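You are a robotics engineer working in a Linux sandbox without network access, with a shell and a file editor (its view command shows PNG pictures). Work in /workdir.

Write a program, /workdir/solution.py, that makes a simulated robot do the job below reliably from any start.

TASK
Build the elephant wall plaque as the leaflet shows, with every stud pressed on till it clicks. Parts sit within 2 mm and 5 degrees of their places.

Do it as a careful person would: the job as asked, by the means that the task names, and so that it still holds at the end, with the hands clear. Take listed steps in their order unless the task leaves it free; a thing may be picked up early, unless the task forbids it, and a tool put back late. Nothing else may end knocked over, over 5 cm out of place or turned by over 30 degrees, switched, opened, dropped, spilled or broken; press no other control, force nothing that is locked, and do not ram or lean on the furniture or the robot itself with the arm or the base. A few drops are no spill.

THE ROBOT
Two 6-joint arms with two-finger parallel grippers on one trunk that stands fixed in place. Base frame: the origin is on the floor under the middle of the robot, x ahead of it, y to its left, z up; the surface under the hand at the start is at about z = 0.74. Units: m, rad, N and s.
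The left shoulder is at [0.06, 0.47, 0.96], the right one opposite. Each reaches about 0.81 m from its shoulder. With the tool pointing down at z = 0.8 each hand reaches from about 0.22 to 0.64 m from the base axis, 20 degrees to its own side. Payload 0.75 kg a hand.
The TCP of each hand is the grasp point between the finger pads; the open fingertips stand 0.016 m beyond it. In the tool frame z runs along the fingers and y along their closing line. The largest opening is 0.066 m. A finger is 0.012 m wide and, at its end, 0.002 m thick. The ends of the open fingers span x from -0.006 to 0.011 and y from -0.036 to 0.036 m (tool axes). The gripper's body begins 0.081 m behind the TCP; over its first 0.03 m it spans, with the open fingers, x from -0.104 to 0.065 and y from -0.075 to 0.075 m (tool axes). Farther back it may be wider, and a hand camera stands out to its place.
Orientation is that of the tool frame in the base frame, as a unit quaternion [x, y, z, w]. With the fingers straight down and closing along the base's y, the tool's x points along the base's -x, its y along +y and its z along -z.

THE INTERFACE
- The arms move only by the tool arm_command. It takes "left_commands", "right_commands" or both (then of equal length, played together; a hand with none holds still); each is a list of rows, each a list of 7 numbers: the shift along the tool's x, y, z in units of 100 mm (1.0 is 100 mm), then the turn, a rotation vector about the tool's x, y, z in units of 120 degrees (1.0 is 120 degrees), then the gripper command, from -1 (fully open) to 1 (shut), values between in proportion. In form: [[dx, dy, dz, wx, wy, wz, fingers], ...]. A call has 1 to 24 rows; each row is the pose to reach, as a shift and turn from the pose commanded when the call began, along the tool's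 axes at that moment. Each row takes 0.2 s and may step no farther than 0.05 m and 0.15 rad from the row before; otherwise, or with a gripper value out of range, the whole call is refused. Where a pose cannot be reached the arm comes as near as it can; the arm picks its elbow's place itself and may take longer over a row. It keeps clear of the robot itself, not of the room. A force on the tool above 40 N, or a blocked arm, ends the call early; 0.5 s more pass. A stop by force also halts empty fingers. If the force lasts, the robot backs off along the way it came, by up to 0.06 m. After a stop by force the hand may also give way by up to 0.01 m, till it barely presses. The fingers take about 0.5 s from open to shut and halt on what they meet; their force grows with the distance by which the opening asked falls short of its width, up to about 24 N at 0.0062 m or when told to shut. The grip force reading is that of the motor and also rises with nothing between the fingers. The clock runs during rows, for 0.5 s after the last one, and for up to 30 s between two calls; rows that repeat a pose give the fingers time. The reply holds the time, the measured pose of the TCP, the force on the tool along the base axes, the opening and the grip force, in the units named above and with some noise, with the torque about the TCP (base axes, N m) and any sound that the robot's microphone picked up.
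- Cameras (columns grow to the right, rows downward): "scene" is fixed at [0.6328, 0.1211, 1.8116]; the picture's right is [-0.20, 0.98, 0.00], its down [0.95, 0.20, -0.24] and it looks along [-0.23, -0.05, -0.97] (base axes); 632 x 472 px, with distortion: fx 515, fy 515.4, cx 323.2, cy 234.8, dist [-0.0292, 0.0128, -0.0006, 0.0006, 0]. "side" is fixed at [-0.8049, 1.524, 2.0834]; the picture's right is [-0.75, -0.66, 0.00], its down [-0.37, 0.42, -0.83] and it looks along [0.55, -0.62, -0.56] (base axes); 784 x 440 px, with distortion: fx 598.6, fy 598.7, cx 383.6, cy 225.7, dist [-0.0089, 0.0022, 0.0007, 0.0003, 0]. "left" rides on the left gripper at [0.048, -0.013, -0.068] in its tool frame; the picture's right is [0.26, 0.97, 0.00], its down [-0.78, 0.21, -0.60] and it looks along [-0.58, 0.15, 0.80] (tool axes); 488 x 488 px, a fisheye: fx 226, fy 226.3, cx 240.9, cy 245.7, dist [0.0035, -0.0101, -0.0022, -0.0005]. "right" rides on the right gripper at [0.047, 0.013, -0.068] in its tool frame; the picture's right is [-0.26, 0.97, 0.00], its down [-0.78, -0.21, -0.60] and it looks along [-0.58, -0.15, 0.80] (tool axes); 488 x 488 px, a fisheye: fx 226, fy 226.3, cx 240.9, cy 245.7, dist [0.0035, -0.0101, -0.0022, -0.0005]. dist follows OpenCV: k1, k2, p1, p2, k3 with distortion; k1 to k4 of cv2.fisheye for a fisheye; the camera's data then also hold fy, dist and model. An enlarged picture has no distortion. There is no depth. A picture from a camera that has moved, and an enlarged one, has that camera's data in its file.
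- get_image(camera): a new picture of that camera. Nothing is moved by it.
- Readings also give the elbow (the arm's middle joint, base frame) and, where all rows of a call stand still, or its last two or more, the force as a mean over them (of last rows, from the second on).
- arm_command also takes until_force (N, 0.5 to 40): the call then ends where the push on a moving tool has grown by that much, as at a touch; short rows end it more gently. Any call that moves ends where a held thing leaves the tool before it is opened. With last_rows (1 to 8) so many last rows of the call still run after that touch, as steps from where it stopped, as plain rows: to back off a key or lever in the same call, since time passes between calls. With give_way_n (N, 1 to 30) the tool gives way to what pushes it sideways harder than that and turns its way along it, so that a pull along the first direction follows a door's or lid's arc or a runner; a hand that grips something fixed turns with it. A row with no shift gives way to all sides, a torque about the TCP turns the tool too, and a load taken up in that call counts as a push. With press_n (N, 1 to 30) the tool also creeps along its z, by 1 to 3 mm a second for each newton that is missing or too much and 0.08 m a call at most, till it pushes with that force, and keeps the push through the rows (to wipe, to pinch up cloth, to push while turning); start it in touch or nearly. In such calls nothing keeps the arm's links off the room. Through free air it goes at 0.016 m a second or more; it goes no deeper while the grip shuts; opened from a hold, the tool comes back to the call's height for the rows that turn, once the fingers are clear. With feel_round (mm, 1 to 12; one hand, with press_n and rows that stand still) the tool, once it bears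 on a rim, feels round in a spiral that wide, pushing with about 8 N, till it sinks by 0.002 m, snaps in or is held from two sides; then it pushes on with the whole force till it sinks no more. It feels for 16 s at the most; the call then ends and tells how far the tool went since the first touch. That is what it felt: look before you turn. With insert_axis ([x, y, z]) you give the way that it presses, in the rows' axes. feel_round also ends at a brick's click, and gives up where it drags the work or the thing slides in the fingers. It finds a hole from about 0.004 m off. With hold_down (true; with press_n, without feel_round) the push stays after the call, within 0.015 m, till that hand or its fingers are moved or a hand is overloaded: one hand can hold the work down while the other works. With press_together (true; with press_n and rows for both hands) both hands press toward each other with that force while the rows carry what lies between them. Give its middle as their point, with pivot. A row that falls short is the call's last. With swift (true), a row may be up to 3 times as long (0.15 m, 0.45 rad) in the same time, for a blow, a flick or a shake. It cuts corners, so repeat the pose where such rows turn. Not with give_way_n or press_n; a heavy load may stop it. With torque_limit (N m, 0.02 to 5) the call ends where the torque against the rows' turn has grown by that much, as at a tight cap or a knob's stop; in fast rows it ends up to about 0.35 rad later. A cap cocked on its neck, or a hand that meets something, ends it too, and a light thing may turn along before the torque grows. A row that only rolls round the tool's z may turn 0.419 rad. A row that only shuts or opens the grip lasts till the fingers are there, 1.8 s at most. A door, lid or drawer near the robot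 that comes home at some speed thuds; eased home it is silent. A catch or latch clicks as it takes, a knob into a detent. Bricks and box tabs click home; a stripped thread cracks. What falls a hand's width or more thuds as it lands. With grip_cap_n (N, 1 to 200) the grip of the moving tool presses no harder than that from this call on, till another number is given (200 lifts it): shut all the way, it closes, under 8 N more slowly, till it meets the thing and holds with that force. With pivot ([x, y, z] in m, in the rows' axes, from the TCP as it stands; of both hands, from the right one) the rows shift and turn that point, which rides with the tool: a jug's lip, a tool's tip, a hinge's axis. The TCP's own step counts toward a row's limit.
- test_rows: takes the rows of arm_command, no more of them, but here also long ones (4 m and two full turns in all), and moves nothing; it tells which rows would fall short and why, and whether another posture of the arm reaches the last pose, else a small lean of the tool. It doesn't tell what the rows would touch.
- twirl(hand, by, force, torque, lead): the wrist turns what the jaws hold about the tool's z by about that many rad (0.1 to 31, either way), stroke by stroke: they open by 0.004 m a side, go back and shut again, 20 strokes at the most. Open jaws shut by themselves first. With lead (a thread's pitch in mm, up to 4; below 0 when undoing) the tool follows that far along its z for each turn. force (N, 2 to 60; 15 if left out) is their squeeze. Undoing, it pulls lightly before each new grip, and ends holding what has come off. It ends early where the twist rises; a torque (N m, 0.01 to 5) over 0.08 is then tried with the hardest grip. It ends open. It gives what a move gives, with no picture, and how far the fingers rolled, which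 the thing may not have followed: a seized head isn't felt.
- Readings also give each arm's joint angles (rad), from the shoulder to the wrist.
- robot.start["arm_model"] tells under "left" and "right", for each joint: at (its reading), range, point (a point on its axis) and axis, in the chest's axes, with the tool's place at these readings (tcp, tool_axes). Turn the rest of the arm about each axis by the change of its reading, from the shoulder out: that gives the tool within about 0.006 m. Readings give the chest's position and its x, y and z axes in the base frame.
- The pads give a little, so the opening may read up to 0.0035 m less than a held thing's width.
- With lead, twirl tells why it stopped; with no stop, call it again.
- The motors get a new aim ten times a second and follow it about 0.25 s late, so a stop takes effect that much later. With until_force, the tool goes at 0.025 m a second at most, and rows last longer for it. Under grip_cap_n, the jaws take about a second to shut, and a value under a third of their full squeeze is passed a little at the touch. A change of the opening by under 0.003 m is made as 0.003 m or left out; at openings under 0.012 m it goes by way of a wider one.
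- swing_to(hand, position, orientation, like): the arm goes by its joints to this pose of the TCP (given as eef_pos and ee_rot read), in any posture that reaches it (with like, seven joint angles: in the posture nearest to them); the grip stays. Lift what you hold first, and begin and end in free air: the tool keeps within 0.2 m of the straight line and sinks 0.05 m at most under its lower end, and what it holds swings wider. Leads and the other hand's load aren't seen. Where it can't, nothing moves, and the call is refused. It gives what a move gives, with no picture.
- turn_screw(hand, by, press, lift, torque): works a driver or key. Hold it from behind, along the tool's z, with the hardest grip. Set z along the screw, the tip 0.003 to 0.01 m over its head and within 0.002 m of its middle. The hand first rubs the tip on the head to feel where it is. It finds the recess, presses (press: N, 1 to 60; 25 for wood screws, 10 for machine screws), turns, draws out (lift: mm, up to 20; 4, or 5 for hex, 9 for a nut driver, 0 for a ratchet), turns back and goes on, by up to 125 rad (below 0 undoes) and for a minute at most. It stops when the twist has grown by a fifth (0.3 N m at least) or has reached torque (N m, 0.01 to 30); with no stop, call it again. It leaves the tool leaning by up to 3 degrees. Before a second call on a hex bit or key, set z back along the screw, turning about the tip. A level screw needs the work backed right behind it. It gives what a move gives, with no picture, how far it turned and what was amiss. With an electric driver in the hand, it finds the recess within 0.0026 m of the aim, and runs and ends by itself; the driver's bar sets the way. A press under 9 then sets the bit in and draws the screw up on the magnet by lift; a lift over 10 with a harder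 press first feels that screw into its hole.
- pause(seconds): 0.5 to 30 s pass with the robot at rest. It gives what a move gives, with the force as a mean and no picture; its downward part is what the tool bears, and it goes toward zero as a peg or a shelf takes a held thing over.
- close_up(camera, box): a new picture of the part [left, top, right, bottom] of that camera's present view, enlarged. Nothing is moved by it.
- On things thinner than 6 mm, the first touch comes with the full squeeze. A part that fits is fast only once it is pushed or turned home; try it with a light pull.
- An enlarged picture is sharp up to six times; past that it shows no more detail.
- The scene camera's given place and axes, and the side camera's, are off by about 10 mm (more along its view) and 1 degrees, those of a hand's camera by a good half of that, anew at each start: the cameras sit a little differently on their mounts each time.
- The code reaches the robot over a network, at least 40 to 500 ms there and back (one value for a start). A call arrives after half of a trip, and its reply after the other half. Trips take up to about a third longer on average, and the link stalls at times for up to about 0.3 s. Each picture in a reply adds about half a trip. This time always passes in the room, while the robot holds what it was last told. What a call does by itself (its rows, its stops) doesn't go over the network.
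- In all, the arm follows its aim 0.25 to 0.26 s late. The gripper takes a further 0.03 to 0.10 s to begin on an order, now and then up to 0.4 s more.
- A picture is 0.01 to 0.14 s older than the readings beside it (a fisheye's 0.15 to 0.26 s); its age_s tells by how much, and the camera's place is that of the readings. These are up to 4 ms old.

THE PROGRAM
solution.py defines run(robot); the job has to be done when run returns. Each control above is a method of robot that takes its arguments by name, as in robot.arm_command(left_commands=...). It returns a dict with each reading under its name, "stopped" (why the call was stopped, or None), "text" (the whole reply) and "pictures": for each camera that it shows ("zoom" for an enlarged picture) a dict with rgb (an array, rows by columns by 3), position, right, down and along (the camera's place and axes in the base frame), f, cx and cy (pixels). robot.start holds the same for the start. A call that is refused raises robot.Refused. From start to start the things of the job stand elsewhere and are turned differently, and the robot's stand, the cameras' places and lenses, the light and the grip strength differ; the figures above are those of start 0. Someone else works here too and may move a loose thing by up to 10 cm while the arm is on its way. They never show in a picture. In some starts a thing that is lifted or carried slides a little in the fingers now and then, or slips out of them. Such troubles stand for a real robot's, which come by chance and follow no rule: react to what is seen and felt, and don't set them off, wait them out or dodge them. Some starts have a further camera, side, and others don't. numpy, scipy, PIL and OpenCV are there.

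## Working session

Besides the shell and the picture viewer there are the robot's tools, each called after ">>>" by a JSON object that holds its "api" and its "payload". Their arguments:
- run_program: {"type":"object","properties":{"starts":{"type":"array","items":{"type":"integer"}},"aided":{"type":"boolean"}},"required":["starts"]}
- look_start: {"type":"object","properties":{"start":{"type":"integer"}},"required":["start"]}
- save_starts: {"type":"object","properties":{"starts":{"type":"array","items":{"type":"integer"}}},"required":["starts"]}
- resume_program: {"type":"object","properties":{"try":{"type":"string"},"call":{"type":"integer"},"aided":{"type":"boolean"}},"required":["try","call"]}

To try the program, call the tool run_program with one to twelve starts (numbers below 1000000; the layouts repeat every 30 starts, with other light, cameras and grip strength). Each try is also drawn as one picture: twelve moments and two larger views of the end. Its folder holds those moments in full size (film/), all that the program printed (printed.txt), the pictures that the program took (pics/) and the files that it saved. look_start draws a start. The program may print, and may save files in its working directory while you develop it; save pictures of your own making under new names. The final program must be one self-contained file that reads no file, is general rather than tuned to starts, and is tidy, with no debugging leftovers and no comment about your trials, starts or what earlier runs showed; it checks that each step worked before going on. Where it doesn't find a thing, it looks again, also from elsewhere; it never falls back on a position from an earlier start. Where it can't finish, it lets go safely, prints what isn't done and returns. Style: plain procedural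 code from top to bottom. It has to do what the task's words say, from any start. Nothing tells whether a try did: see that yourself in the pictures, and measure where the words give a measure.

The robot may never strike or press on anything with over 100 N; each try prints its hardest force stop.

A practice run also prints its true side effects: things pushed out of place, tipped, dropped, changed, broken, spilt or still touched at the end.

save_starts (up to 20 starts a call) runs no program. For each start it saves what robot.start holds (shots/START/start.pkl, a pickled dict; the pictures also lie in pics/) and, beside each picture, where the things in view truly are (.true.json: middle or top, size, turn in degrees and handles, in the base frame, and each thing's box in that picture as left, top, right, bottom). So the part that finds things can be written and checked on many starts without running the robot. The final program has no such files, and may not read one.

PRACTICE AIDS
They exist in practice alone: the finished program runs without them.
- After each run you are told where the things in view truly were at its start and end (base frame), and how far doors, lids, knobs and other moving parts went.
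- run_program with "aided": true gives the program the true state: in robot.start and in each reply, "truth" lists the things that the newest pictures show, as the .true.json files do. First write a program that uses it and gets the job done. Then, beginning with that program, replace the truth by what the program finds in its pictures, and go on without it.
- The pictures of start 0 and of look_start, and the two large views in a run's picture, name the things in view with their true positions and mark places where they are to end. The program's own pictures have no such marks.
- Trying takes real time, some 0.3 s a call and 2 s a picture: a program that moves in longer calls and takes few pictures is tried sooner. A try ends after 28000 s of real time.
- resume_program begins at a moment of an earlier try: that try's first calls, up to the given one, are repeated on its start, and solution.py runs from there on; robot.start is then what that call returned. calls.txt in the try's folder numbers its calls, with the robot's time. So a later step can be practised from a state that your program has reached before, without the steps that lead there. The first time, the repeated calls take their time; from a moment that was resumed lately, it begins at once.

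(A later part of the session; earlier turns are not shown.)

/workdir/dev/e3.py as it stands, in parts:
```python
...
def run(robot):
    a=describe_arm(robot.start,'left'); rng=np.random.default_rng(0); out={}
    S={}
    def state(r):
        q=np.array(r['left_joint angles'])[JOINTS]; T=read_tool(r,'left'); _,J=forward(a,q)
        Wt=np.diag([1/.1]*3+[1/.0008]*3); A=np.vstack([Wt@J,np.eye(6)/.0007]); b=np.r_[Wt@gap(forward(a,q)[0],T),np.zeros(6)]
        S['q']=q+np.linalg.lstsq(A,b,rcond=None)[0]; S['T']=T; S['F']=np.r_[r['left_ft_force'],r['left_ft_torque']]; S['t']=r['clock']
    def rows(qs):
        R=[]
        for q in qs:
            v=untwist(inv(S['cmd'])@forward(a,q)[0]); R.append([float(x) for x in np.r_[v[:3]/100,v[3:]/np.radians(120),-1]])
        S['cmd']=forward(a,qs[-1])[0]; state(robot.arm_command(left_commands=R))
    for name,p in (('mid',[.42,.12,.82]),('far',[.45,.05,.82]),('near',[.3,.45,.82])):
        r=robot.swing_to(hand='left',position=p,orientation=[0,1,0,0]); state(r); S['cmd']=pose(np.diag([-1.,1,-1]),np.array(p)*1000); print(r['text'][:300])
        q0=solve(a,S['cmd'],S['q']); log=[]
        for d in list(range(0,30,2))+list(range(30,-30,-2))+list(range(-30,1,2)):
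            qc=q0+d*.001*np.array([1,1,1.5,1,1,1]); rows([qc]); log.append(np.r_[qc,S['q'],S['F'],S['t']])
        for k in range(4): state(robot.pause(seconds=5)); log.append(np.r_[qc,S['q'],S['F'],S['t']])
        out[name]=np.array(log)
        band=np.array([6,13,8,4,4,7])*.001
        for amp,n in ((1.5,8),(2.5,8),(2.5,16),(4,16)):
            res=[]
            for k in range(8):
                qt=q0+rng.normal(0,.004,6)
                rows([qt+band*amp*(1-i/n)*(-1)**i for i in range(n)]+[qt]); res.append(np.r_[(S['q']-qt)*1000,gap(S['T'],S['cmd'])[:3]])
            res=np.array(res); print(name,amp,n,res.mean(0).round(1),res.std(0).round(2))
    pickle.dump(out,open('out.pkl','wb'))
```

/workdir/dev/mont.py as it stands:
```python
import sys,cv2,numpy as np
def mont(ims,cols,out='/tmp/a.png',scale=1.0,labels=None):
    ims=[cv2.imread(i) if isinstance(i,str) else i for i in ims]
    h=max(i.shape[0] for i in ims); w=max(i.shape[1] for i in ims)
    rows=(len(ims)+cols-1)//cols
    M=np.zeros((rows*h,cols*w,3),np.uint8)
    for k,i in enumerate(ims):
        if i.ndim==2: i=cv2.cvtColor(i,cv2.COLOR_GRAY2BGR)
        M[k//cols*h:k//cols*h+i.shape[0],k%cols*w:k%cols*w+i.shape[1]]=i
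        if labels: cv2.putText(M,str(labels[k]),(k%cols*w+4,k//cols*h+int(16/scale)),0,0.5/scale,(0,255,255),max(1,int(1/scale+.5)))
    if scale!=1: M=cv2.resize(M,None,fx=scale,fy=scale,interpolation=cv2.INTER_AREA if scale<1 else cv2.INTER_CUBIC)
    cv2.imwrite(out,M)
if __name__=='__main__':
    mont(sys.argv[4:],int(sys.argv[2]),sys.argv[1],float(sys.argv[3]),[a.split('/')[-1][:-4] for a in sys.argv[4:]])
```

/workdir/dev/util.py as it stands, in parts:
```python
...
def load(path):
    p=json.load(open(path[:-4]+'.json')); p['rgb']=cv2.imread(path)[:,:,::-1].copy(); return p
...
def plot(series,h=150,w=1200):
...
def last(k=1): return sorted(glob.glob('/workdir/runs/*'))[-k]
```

View /tmp/a.png

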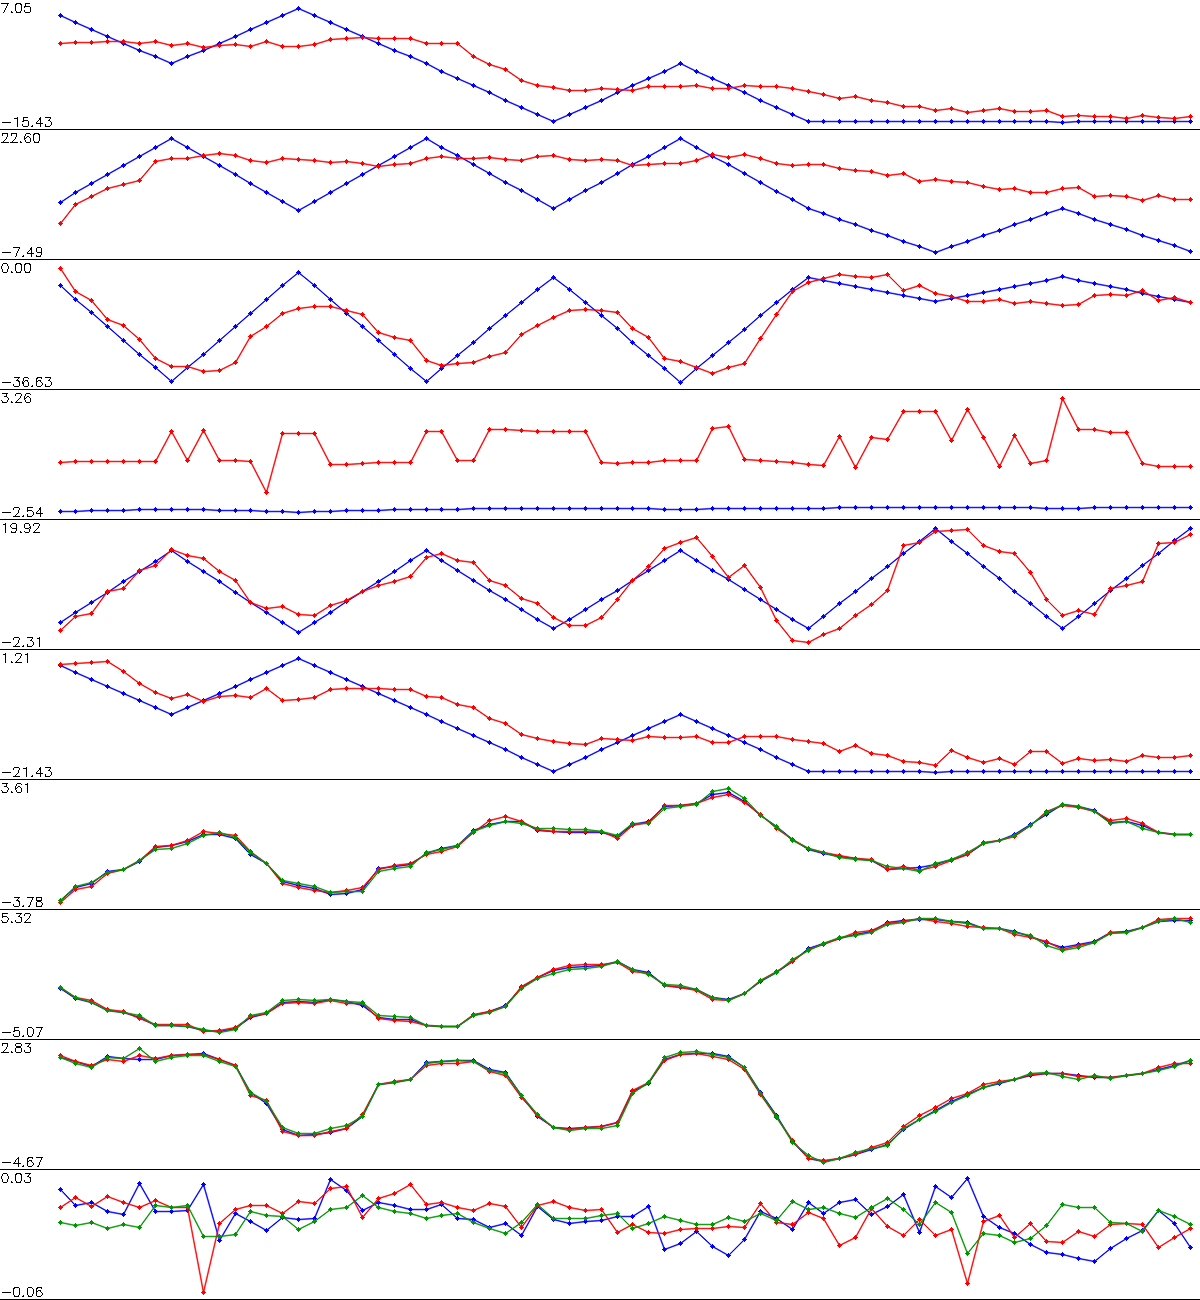

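```bash
cd /workdir; sed -i 's/band=np.array(\[6,13,8,4,4,7\])/band=np.array([6,13,-8,4,4,7])/; s/((1.5,8),(2.5,8),(2.5,16),(4,16))/((1.5,8),(2.5,8),(1.5,20),(2.5,20))/; s/; print(r\[.text.\]\[:300\])//' dev/e3.py; cat src/s0* src/s1* src/s3_kin.py dev/e3.py > solution.py; rm -f /tmp/a.png
```

```text
(no output)
```

>>> {"api": "run_program", "payload": {"starts": [0]}}

```text
start 0: the program ran to its end; ended at 669 s after 294 calls; force stops 0; side effects: none; picture: runs/006_start0/film.png
truly, at the start (base frame, m): elephant plaque middle [0.438, 0.108, 0.765], turned -89.0 degrees; elephant body middle [0.272, 0.463, 0.75], turned -84.0 degrees; elephant trunk middle [0.366, 0.534, 0.75], turned -84.0 degrees; red howdah middle [0.482, -0.125, 0.75], turned -9.0 degrees; elephant head middle [0.378, 0.411, 0.75], turned -84.0 degrees; saddle cloth middle [0.604, 0.491, 0.745], turned -138.0 degrees; elephant ear middle [0.482, 0.421, 0.75], turned -84.0 degrees; elephant leg middle [0.305, -0.146, 0.75], turned -81.0 degrees; elephant leg middle [0.315, -0.201, 0.75], turned -81.0 degrees; elephant leg middle [0.324, -0.256, 0.75], turned -81.0 degrees; elephant leg middle [0.333, -0.311, 0.75], turned -81.0 degrees; mirror stud middle [0.427, -0.127, 0.75], turned -81.0 degrees; mirror stud middle [0.435, -0.17, 0.75], turned -81.0 degrees; mirror stud middle [0.469, -0.204, 0.75], turned -9.0 degrees; mirror stud middle [0.449, -0.257, 0.75], turned -81.0 degrees; mirror stud middle [0.456, -0.298, 0.75], turned -81.0 degrees
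truly, at the end (base frame, m): elephant plaque middle [0.438, 0.109, 0.765], turned -89.0 degrees; elephant body middle [0.272, 0.463, 0.75], turned -84.0 degrees; elephant trunk middle [0.366, 0.534, 0.75], turned -84.0 degrees; red howdah middle [0.482, -0.125, 0.75], turned -9.0 degrees; elephant head middle [0.378, 0.411, 0.75], turned -84.0 degrees; saddle cloth middle [0.604, 0.491, 0.745], turned -138.0 degrees; elephant ear middle [0.482, 0.421, 0.75], turned -84.0 degrees; elephant leg middle [0.305, -0.146, 0.75], turned -81.0 degrees; elephant leg middle [0.315, -0.201, 0.75], turned -81.0 degrees; elephant leg middle [0.324, -0.256, 0.75], turned -81.0 degrees; elephant leg middle [0.333, -0.311, 0.75], turned -81.0 degrees; mirror stud middle [0.427, -0.127, 0.75], turned -81.0 degrees; mirror stud middle [0.435, -0.17, 0.75], turned -81.0 degrees; mirror stud middle [0.469, -0.204, 0.75], turned -9.0 degrees; mirror stud middle [0.449, -0.257, 0.75], turned -81.0 degrees; mirror stud middle [0.456, -0.298, 0.75], turned -81.0 degrees
mid 1.5 8 [-0.1 21.  11.1 -0.  -0.3  1.2  4.9 -4.8 13.4] [3.04 2.92 1.62 0.91 3.37 1.09 1.36 1.16 1.33]
mid 2.5 8 [ 1.7 23.7 10.  -0.8  0.1  2.   5.5 -4.3 14.4] [1.7  3.42 4.58 0.8  4.55 2.28 0.87 0.79 1.06]
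mid 1.5 20 [ 0.9 21.1 11.9 -0.5 -0.5  0.2  5.3 -4.6 13.6] [1.9  2.02 2.82 1.37 3.02 2.08 1.15 0.58 1.21]
mid 2.5 20 [ 2.1 21.8 10.5 -0.  -2.3  1.7  5.2 -3.6 13.6] [1.64 2.31 3.97 1.2  4.03 2.74 0.69 1.13 1.12]
far 1.5 8 [ 0.9 25.1  9.5  0.   0.7  0.8  4.7 -4.3 17.1] [2.32 4.04 4.57 0.56 2.77 1.45 1.61 0.96 2.65]
far 2.5 8 [ 0.5 27.6  6.1  0.7  4.3  0.9  4.8 -4.6 17.5] [ 1.83  7.91 10.17  0.79  7.06  1.77  0.87  0.99  2.66]
far 1.5 20 [ 0.5 25.7  5.   0.2  2.4  0.5  4.1 -3.9 16.1] [2.42 2.36 4.16 1.12 4.02 1.15 1.21 1.09 1.36]
far 2.5 20 [ 0.6 27.4  3.8  0.6  5.3  0.9  4.5 -4.2 16.7] [1.4  4.57 5.88 1.06 5.04 2.34 0.78 0.92 2.49]
near 1.5 8 [ 1.   9.5  8.   0.5 -3.8  0.7  4.2 -0.   3.6] [1.39 2.28 2.47 2.03 3.57 3.36 1.43 0.39 0.44]
near 2.5 8 [ 1.9  9.5  9.5  1.5 -3.   0.3  5.   0.2  3.9] [1.89 4.02 1.36 1.94 2.35 3.22 0.54 0.53 0.98]
near 1.5 20 [ 0.6  8.1  8.8  0.7 -0.2  0.3  5.  -0.2  3.4] [2.57 1.26 0.71 2.96 2.52 2.58 0.56 0.5  0.33]
near 2.5 20 [-0.5  7.   9.9  0.9 -1.4 -1.2  5.1 -0.4  3.3] [0.94 1.65 2.07 2.77 2.56 3.06 1.14 0.42 0.4 ]
```

```bash
cd /workdir/dev; python3 -c "
from util import *
o=pickle.load(open(last()+'/out.pkl','rb'))
mont(plot([[(r[:,j]-r[:,6+j])*1000] for j in range(6) for r in o.values()],h=140,w=520),3)
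"
```

```text
(no output)
```

View /tmp/a.png

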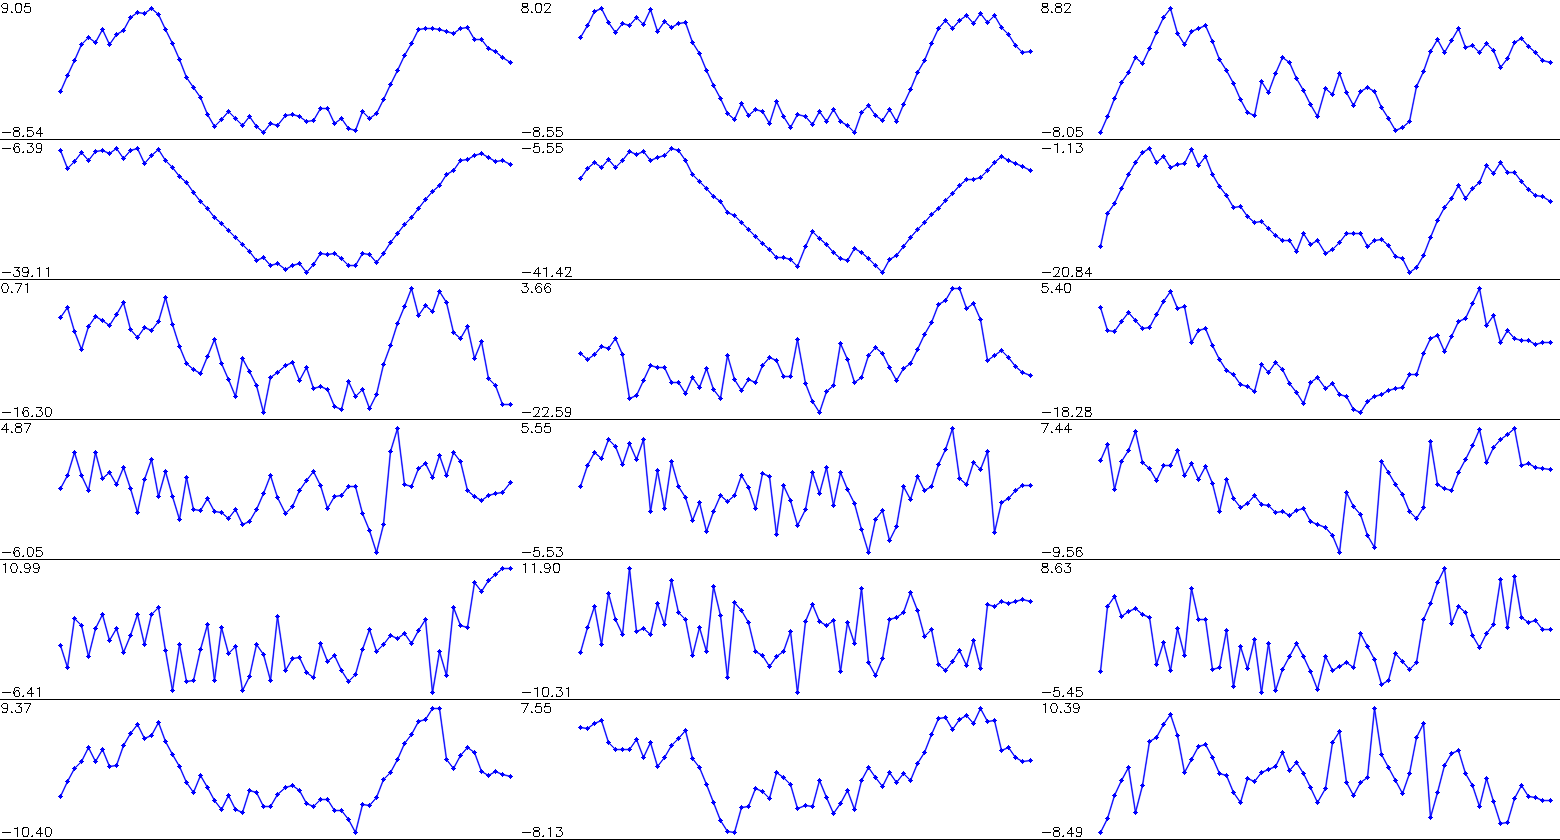

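```bash
cd /workdir && ls -la . src dev runs && wc -l src/*.py
```

```text
.:
total 52
drwxr-xr-x  8 agent agent  4096 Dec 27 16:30 .
drwxr-xr-x 22 root  root   4096 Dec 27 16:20 ..
drwxr-xr-x  2 agent agent  4096 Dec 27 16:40 dev
drwxr-xr-x  2 agent agent  4096 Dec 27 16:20 pics
drwxr-xr-x  7 agent agent  4096 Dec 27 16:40 runs
drwxr-xr-x 22 agent agent  4096 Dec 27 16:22 shots
-rw-r--r--  1 agent agent 13007 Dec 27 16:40 solution.py
drwxr-xr-x  2 agent agent  4096 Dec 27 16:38 src
drwxr-xr-x  3 agent agent  4096 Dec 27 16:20 start0

dev:
total 146032
drwxr-xr-x 2 agent agent     4096 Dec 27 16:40 .
drwxr-xr-x 8 agent agent     4096 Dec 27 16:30 ..
-rw-r--r-- 1 agent agent     2202 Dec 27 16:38 TZ.pkl
-rw-r--r-- 1 agent agent      278 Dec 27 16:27 T_scene0.pkl
-rw-r--r-- 1 agent agent    34629 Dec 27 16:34 ba.pkl
-rw-r--r-- 1 agent agent     1724 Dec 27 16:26 cam.py
-rw-r--r-- 1 agent agent     1248 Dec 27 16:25 e1.py
-rw-r--r-- 1 agent agent     1078 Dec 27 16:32 e2.py
-rw-r--r-- 1 agent agent     1797 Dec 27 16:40 e3.py
-rw-r--r-- 1 agent agent     1349 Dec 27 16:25 explib.py
-rw-r--r-- 1 agent agent     2138 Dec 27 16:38 k1.py
-rw-r--r-- 1 agent agent     1972 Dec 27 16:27 m1.py
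-rw-r--r-- 1 agent agent     2618 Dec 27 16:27 m2.py
-rw-r--r-- 1 agent agent     7891 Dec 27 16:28 m3.py
-rw-r--r-- 1 agent agent     1491 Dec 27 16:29 m4.py
-rw-r--r-- 1 agent agent      872 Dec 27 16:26 mont.py
-rw-r--r-- 1 agent agent 67466330 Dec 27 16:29 parts_raw.pkl
-rw-r--r-- 1 agent agent 81903740 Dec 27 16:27 plaque_ortho.npy
-rw-r--r-- 1 agent agent    13952 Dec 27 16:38 steps.npy
-rw-r--r-- 1 agent agent      775 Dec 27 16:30 t1.py
-rw-r--r-- 1 agent agent      952 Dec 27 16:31 t2.py
-rw-r--r-- 1 agent agent     1740 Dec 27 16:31 t3.py
-rw-r--r-- 1 agent agent     1120 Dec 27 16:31 t4.py
-rw-r--r-- 1 agent agent     1712 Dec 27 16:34 t5.py
-rw-r--r-- 1 agent agent     1473 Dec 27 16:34 t6.py
-rw-r--r-- 1 agent agent      469 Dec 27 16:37 t7.py
-rw-r--r-- 1 agent agent     1103 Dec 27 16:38 t8.py
-rw-r--r-- 1 agent agent     1601 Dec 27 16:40 util.py

runs:
total 28
drwxr-xr-x 7 agent agent 4096 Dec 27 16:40 .
drwxr-xr-x 8 agent agent 4096 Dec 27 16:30 ..
drwxr-xr-x 4 agent agent 4096 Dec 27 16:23 002_start13
drwxr-xr-x 4 agent agent 4096 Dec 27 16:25 003_start0
drwxr-xr-x 4 agent agent 4096 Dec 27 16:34 004_start0
drwxr-xr-x 4 agent agent 4096 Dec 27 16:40 005_start0
drwxr-xr-x 4 agent agent 4096 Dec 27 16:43 006_start0

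src:
total 40
drwxr-xr-x 2 agent agent 4096 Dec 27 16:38 .
drwxr-xr-x 8 agent agent 4096 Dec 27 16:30 ..
-rw-r--r-- 1 agent agent  462 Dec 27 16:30 s0_head.py
-rw-r--r-- 1 agent agent 8686 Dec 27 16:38 s1_models.py
-rw-r--r-- 1 agent agent 8639 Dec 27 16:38 s2_vision.py
-rw-r--r-- 1 agent agent 2062 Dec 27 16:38 s3_kin.py
   11 src/s0_head.py
  164 src/s1_models.py
  158 src/s2_vision.py
   47 src/s3_kin.py
  380 total
```

```bash
cd /workdir && cat src/s0_head.py src/s1_models.py
```

```text
"""Builds the elephant wall plaque: eleven flat parts go over the pins, then ten studs are pressed on.

Lengths are in mm and poses are 4 x 4 matrices.  Every thing has its own frame on its top face, z up.
The hand cameras measure each thing by its printed marks, and the hand is steered by what they see.
"""
import cv2
import numpy as np
from numpy.linalg import inv, norm
from scipy.optimize import least_squares
from scipy.spatial.transform import Rotation


# ---------------------------------------------------------------- small geometry

def pose(rotation=np.eye(3), place=(0, 0, 0)):
    result = np.eye(4)
    result[:3, :3], result[:3, 3] = rotation, place
    return result


def twist(v):
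    """The pose of a shift v[:3] and a rotation vector v[3:]."""
    return pose(Rotation.from_rotvec(v[3:6]).as_matrix(), v[:3])


def untwist(T):
    return np.r_[T[:3, 3], Rotation.from_matrix(T[:3, :3]).as_rotvec()]


def flat(x=0, y=0, z=0, yaw=0):
    return twist(np.array([x, y, z, 0, 0, yaw], float))


def yaw_of(T):
    return np.arctan2(T[1, 0], T[0, 0])


def tilt_of(T):
    return np.arccos(np.clip(T[2, 2], -1, 1))


def carry(T, points):
    return np.asarray(points, float) @ T[:3, :3].T + T[:3, 3]


def lifted(points, z=0.0):
    points = np.asarray(points, float)
    return np.concatenate([points, np.full(points.shape[:-1] + (1,), z)], -1)


def polygon(text):
    return np.array(text.replace(",", " ").split(), float).reshape(-1, 2)


def circle(centre, radius, count=32):
    angles = np.arange(count) * 2 * np.pi / count
    return np.add(centre, radius * np.c_[np.cos(angles), np.sin(angles)])


def box(x0, y0, x1, y1):
    return np.array([[x0, y0], [x1, y0], [x1, y1], [x0, y1]], float)


def walk(shape, step, first=0.5):
    """Points evenly spread round a closed polygon, with the normals there."""
    edges = np.roll(shape, -1, 0) - shape
    lengths = norm(edges, axis=1)
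    ends = np.cumsum(lengths)
    count = max(4, round(ends[-1] / step))
    at = (np.arange(count) + first) * ends[-1] / count
    k = np.searchsorted(ends, at)
    along = edges[k] / lengths[k, None]
    return shape[k] + along * (at - ends[k] + lengths[k])[:, None], along[:, ::-1] * [1, -1]


# ---------------------------------------------------------------- the kit

# The dark line that is printed just inside the edge of each part, and the other marks on the top faces.
BODY = polygon("""
    -86.9,17.4 -85.9,19.9 -84.3,21.7 -83,22.4 -79.7,23.6 -74.7,24.2 -64.8,24.4 -58.3,25 -34.5,28.2 -21,29.6
    -18.7,28.7 25.2,28.6 27.5,30 34.5,29.2 41.3,27.8 46.6,26.2 53.1,23.5 59.5,19.4 68.6,14.5 73.4,11.3 76,8.8
    78.2,5.6 80.8,-0.6 87.3,-22.7 87,-28 83.2,-24.3 77.8,-6.5 74.9,2.1 72,6.5 68.9,8.8 67.5,8.2 68.2,4.3
    68.9,-1.5 69,-6.3 67.6,-18.3 64.3,-15.7 61.3,-14 58,-12.9 53.5,-12.8 49,-14.3 45.5,-16.8 43,-20 41.3,-24.6
    33.3,-24.6 31.3,-20.6 28.6,-17.7 25,-15.7 20.1,-14.6 16.4,-15 11.5,-17.1 8.1,-20.3 5.6,-24.9 -8.3,-25.1
    -10.8,-20.4 -13.9,-17.2 -19,-14.9 -23.4,-14.6 -27.3,-15.5 -30.9,-17.4 -33.9,-20.4 -36.4,-25.6 -46,-25.6
    -48.6,-20.5 -52.4,-16.9 -58.5,-14.5 -62.6,-14.7 -65.6,-15.5 -69,-17.5 -72.2,-20.6 -77.6,-17.4 -81.3,-14.3
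    -83.7,-10.6 -85.3,-6.9 -86.6,-0.7 -87.4,13.8""")
LEG = polygon("""
    -10.8,27.7 -9.7,31.1 -7.8,33.6 -5.1,35.7 -1.7,36.8 1.6,36.8 5.1,35.7 7.8,33.6 9.6,31.3 10.8,27.9 10.9,24.3
    9.9,-13 10.9,-36 -13.9,-36 -13.9,-31.2 -10,-24.2 -8.9,-8.3 -10.9,25.7""")
TRUNK = polygon("""
    -40.5,27 -36.5,34.4 -32.6,38.4 -29.5,39.8 -25.2,39.4 -21,37.2 -18.1,34.6 -15.4,31.2 -13.4,27.7 -12.2,23.7
    -11.2,9.6 -9.7,-4.9 -8.8,-8.9 -6.1,-13.5 -3.3,-16.6 0.4,-19 6.2,-14.6 13.5,-7 20.4,3.7 23.4,6.7 27.4,8.3
    30.5,8.5 34.4,7.5 37.4,5.1 39.3,2.6 40.4,-1.7 39.7,-6.5 33.9,-18 30.4,-24 25.8,-29.8 20.7,-33.7 14.7,-36.9
    9.4,-38.9 3.3,-39.9 -3.4,-39.2 -9.5,-36.2 -14.4,-32.2 -18.3,-27.6 -20.9,-23.7 -23.4,-18.5 -25,-12.7
    -25.6,-6.6 -25.8,12.1 -25.2,21.8 -25.8,24.8 -28.5,28.7 -33.3,23.9 -35.4,22.7 -37.6,22.7 -39.8,24.3""")
HOWDAH = polygon("""
    -21.9,-25.4 -21.9,-3.1 -24.4,-1.1 -23.7,2 -21.3,5.6 -18.6,8.6 -15.2,11.8 -9.4,16.2 -3.1,19.2 -3.4,22.5
    -2.4,24.1 0,25.1 2.4,24.1 3.4,22.5 3.1,19.2 9.4,16.2 15.2,11.8 18.6,8.6 21.3,5.6 23.7,2 24.4,-1.1 21.9,-3.1
    21.9,-25.4""")
HOWDAH_DOTS = polygon("""
    -19.2,-3.5 -19.2,-12.3 -19.2,-16.8 -19.2,-21.3 -16.1,-22.6 -11.6,-22.6 -7.2,-22.6 -2.8,-22.6 1.7,-22.6
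    6.1,-22.6 10.6,-22.6 15,-22.6 19.3,-22.4 19.3,-18 19.2,-13.5 19.2,-4.6 20.6,-0.6 19.9,2.8 17,6.3 13.8,9.3
    10.4,12.2 6.7,14.5 2.6,16.4 -1.6,17 -5.6,15.1 -9.4,12.8 -12.9,10.1 -16.2,7.1 -19.2,3.8 -21.5,0.1""")
HEAD = polygon("""
    -28.4,6.6 -27.4,12.3 -26.5,16 -24.6,20.1 -22.8,22.3 -20.9,24 -17.4,26.2 -13.5,27.6 -8.9,28.8 -1.4,29.2
    7,28.1 12.1,26.2 16,24.1 18.9,21.4 22.1,17.2 24.1,13.7 25.8,9.7 27.4,4.7 28.1,0.8 28.5,-4.4 28.2,-9.8
    27.1,-14.7 25.5,-18.3 22.8,-21.1 18.9,-23.5 14.6,-25.3 10.1,-26.7 2.3,-28.6 -3.4,-29.1 -9.3,-28.9
    -13.1,-27.7 -16,-25.9 -18.9,-23.2 -22.4,-18.3 -25.6,-12 -27.4,-5.9 -28.5,1.4""")
TUSK = polygon("""
    -23.6,-15.1 -22.6,-14.6 -11.6,-18.8 -2.4,-19.4 -1,-20.5 -1,-22.5 -2.1,-24.7 -4,-25.9 -7.5,-25.9 -12.2,-24.8
    -14.9,-23.5 -19.6,-19.7""")
CAP = polygon("""
    -23.6,20.8 -15.6,24.8 -5.9,28.1 1.8,28.5 4.6,27.9 6.4,26.4 5.9,25 3,22.8 -0.3,21 -4.9,19.3 -12.3,18.6
    -21.7,19.2""")
CLOTH = polygon("""
    -29.7,-17.3 -27.2,18.7 -26.3,20.1 -24.6,20.9 24.6,20.9 26.3,20.1 27.2,18.7 29.7,-17.3 29.4,-19.2 28.1,-20.6
    26.2,-21 -26.2,-21 -28.1,-20.6 -29.4,-19.2""")
CLOTH_BAND = polygon("-27.4,-18.7 -24.9,18.6 24.9,18.6 27.4,-18.7")
CLOTH_FLOWER = polygon("""
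    0,16 -1.9,15.4 -3.8,13.5 -6.2,13 -7.6,11.9 -8.3,10 -7.7,6.9 -8.3,4.4 -7.9,2.6 -6.9,1.3 -3.7,0.3 -2.3,-1.2
    0,-2.2 2.3,-1.2 3.7,0.3 6.9,1.3 7.9,2.6 8.3,4.4 7.7,6.9 8.3,10 7.6,11.9 6.2,13 3.8,13.5 1.9,15.4""")
EAR = polygon("""
    -18.8,6.3 -18.5,10.6 -18,13.6 -16.6,17.1 -15,19.9 -12.2,23.1 -9.5,25.2 -6.1,26.4 -3.5,26.5 -0.4,26.3
    4.4,25.2 7.3,24.1 9.8,22.7 12.5,20.1 15,16.8 17,12.5 18.4,7.5 18.8,2.6 18.2,-2.6 16.1,-10.3 14.1,-14.8
    11.6,-18.1 8.1,-21.9 3.2,-25.5 0.1,-26.5 -2.6,-26.2 -5.4,-24.5 -8.5,-21.7 -11.9,-17.7 -14,-14.2 -15.5,-11.3
    -16.8,-7.6 -18.3,-1.3""")
EAR_LINE = polygon("""
    -16,6.2 -15.7,10 -15.2,13.1 -13.6,16.8 -12.1,19 -10.1,21.2 -7,23.2 -5.3,23.5 0,23.3 5,21.9 8.3,20.1
    10.6,17.8 12.5,15.4 15.1,9.5 15.7,6.4 16,2.5 15.2,-2.5 14.1,-7.1 11.5,-13.4 9.5,-16.4 6.7,-19.1 3.3,-21.9
    1.4,-23 0,-23.5 -1.8,-23.3 -3.8,-22 -6.3,-19.8 -10.2,-15.4 -13.1,-9.5 -14.3,-6.1 -15.4,-1.3""")
PETAL = polygon("0,6 1.4,6.7 3.6,8.7 5.1,12.7 4.4,14 2.7,15.7 0,17 -2.7,15.7 -4.4,14 -5.1,12.7 -3.6,8.7 -1.4,6.7")

ORANGE, RED, YELLOW, PINK = (175, 87, 45), (145, 50, 43), (185, 147, 30), (165, 69, 93)
WHITE, INK, TEAL, GREEN, WOOD = (195, 195, 195), (45, 28, 22), (45, 110, 105), (42, 97, 58), (135, 110, 78)
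THICK = 10.0        # of every flat part
RIM = 0.9           # from the dark line to the edge


def part(colour, line, holes, bore, marks=()):
    """A mark is (colour, polygon, width of its stroke or 0 if it is filled)."""
    marks = list(marks) + [(INK, line, 0.55)] + [(INK, circle(hole, bore), 0) for hole in holes]
    return {"colour": colour, "line": line, "holes": np.array(holes), "marks": marks, "step": 1.0, "grain": 0.05}


def plaque():
    corners = ((140, 96), (-140, 96), (-140, -96), (140, -96))
    band = np.vstack([circle(corner, 4)[np.arange(8 * k, 8 * k + 9) % 32] for k, corner in enumerate(corners)])
    dots, across = walk(np.roll(band, -9, 0), 7.0227, first=0.931)
    marks = [(RED, band, 3.3), (GREEN, box(-70.2, -91.3, 136, -89.1), 0)]
    for centre in ((118, 74), (-118, -74)):
        shapes = [(TEAL, carry(flat(*centre, 0, k * np.pi / 4), lifted(PETAL))[:, :2]) for k in range(8)]
        for colour, shape in shapes + [(YELLOW, circle(centre, 5))]:
            marks += [(colour, shape, 0), (INK, shape, 0.45)]
    return {"colour": WHITE, "around": WOOD, "line": box(-148, -104, 148, 104), "marks": marks, "step": 3.0,
            "grain": 0.1, "dots": (dots, across[:, ::-1] * [1, -1])}


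KIT = {
    "plaque": plaque(),
    "body": part(ORANGE, BODY, [(-74.23, 17.13), (-73.24, -2.83), (-16.32, -0.94), (21.64, -1.01)], 3.3,
                 [(INK, circle((86.4, -28.6), 5.2), 0)]),
    "leg": part(ORANGE, LEG, [(0, 26), (0, -18)], 3.3),
    "trunk": part(ORANGE, TRUNK, [(-16.38, -12.28), (29.57, -0.36)], 3.3),
    "howdah": part(RED, HOWDAH, [(0, -0.5), (0, -17.5)], 3.25,
                   [(YELLOW, circle(dot, 0.85), 0) for dot in HOWDAH_DOTS] + [(YELLOW, box(-21.6, -10.2, 21.6, -8.65), 0)]),
    "head": part(ORANGE, HEAD, [(-13.45, 9.22), (16.54, 7.22), (17.56, -12.73)], 3.43,
                 [(RED, CAP, 0), (WHITE, TUSK, 0), (INK, TUSK, 0.5),
                  (WHITE, circle((-13.5, 9.2), 8.5), 0), (INK, circle((-13.5, 9.2), 8.5), 0.5)]),
    "cloth": part(YELLOW, CLOTH, [(-19, -7), (19, -7)], 3.37,
                  [(RED, CLOTH_BAND, 2.0), (GREEN, CLOTH_FLOWER, 0), (YELLOW, circle((0, 6.93), 3.8), 0),
                   (RED, circle((0, 6.93), 2.6), 0)]),
    "ear": part(PINK, EAR, [(-5.08, 10.38), (-4.1, -9.6)], 3.5, [(WHITE, EAR_LINE, 0.5)]),
}
```

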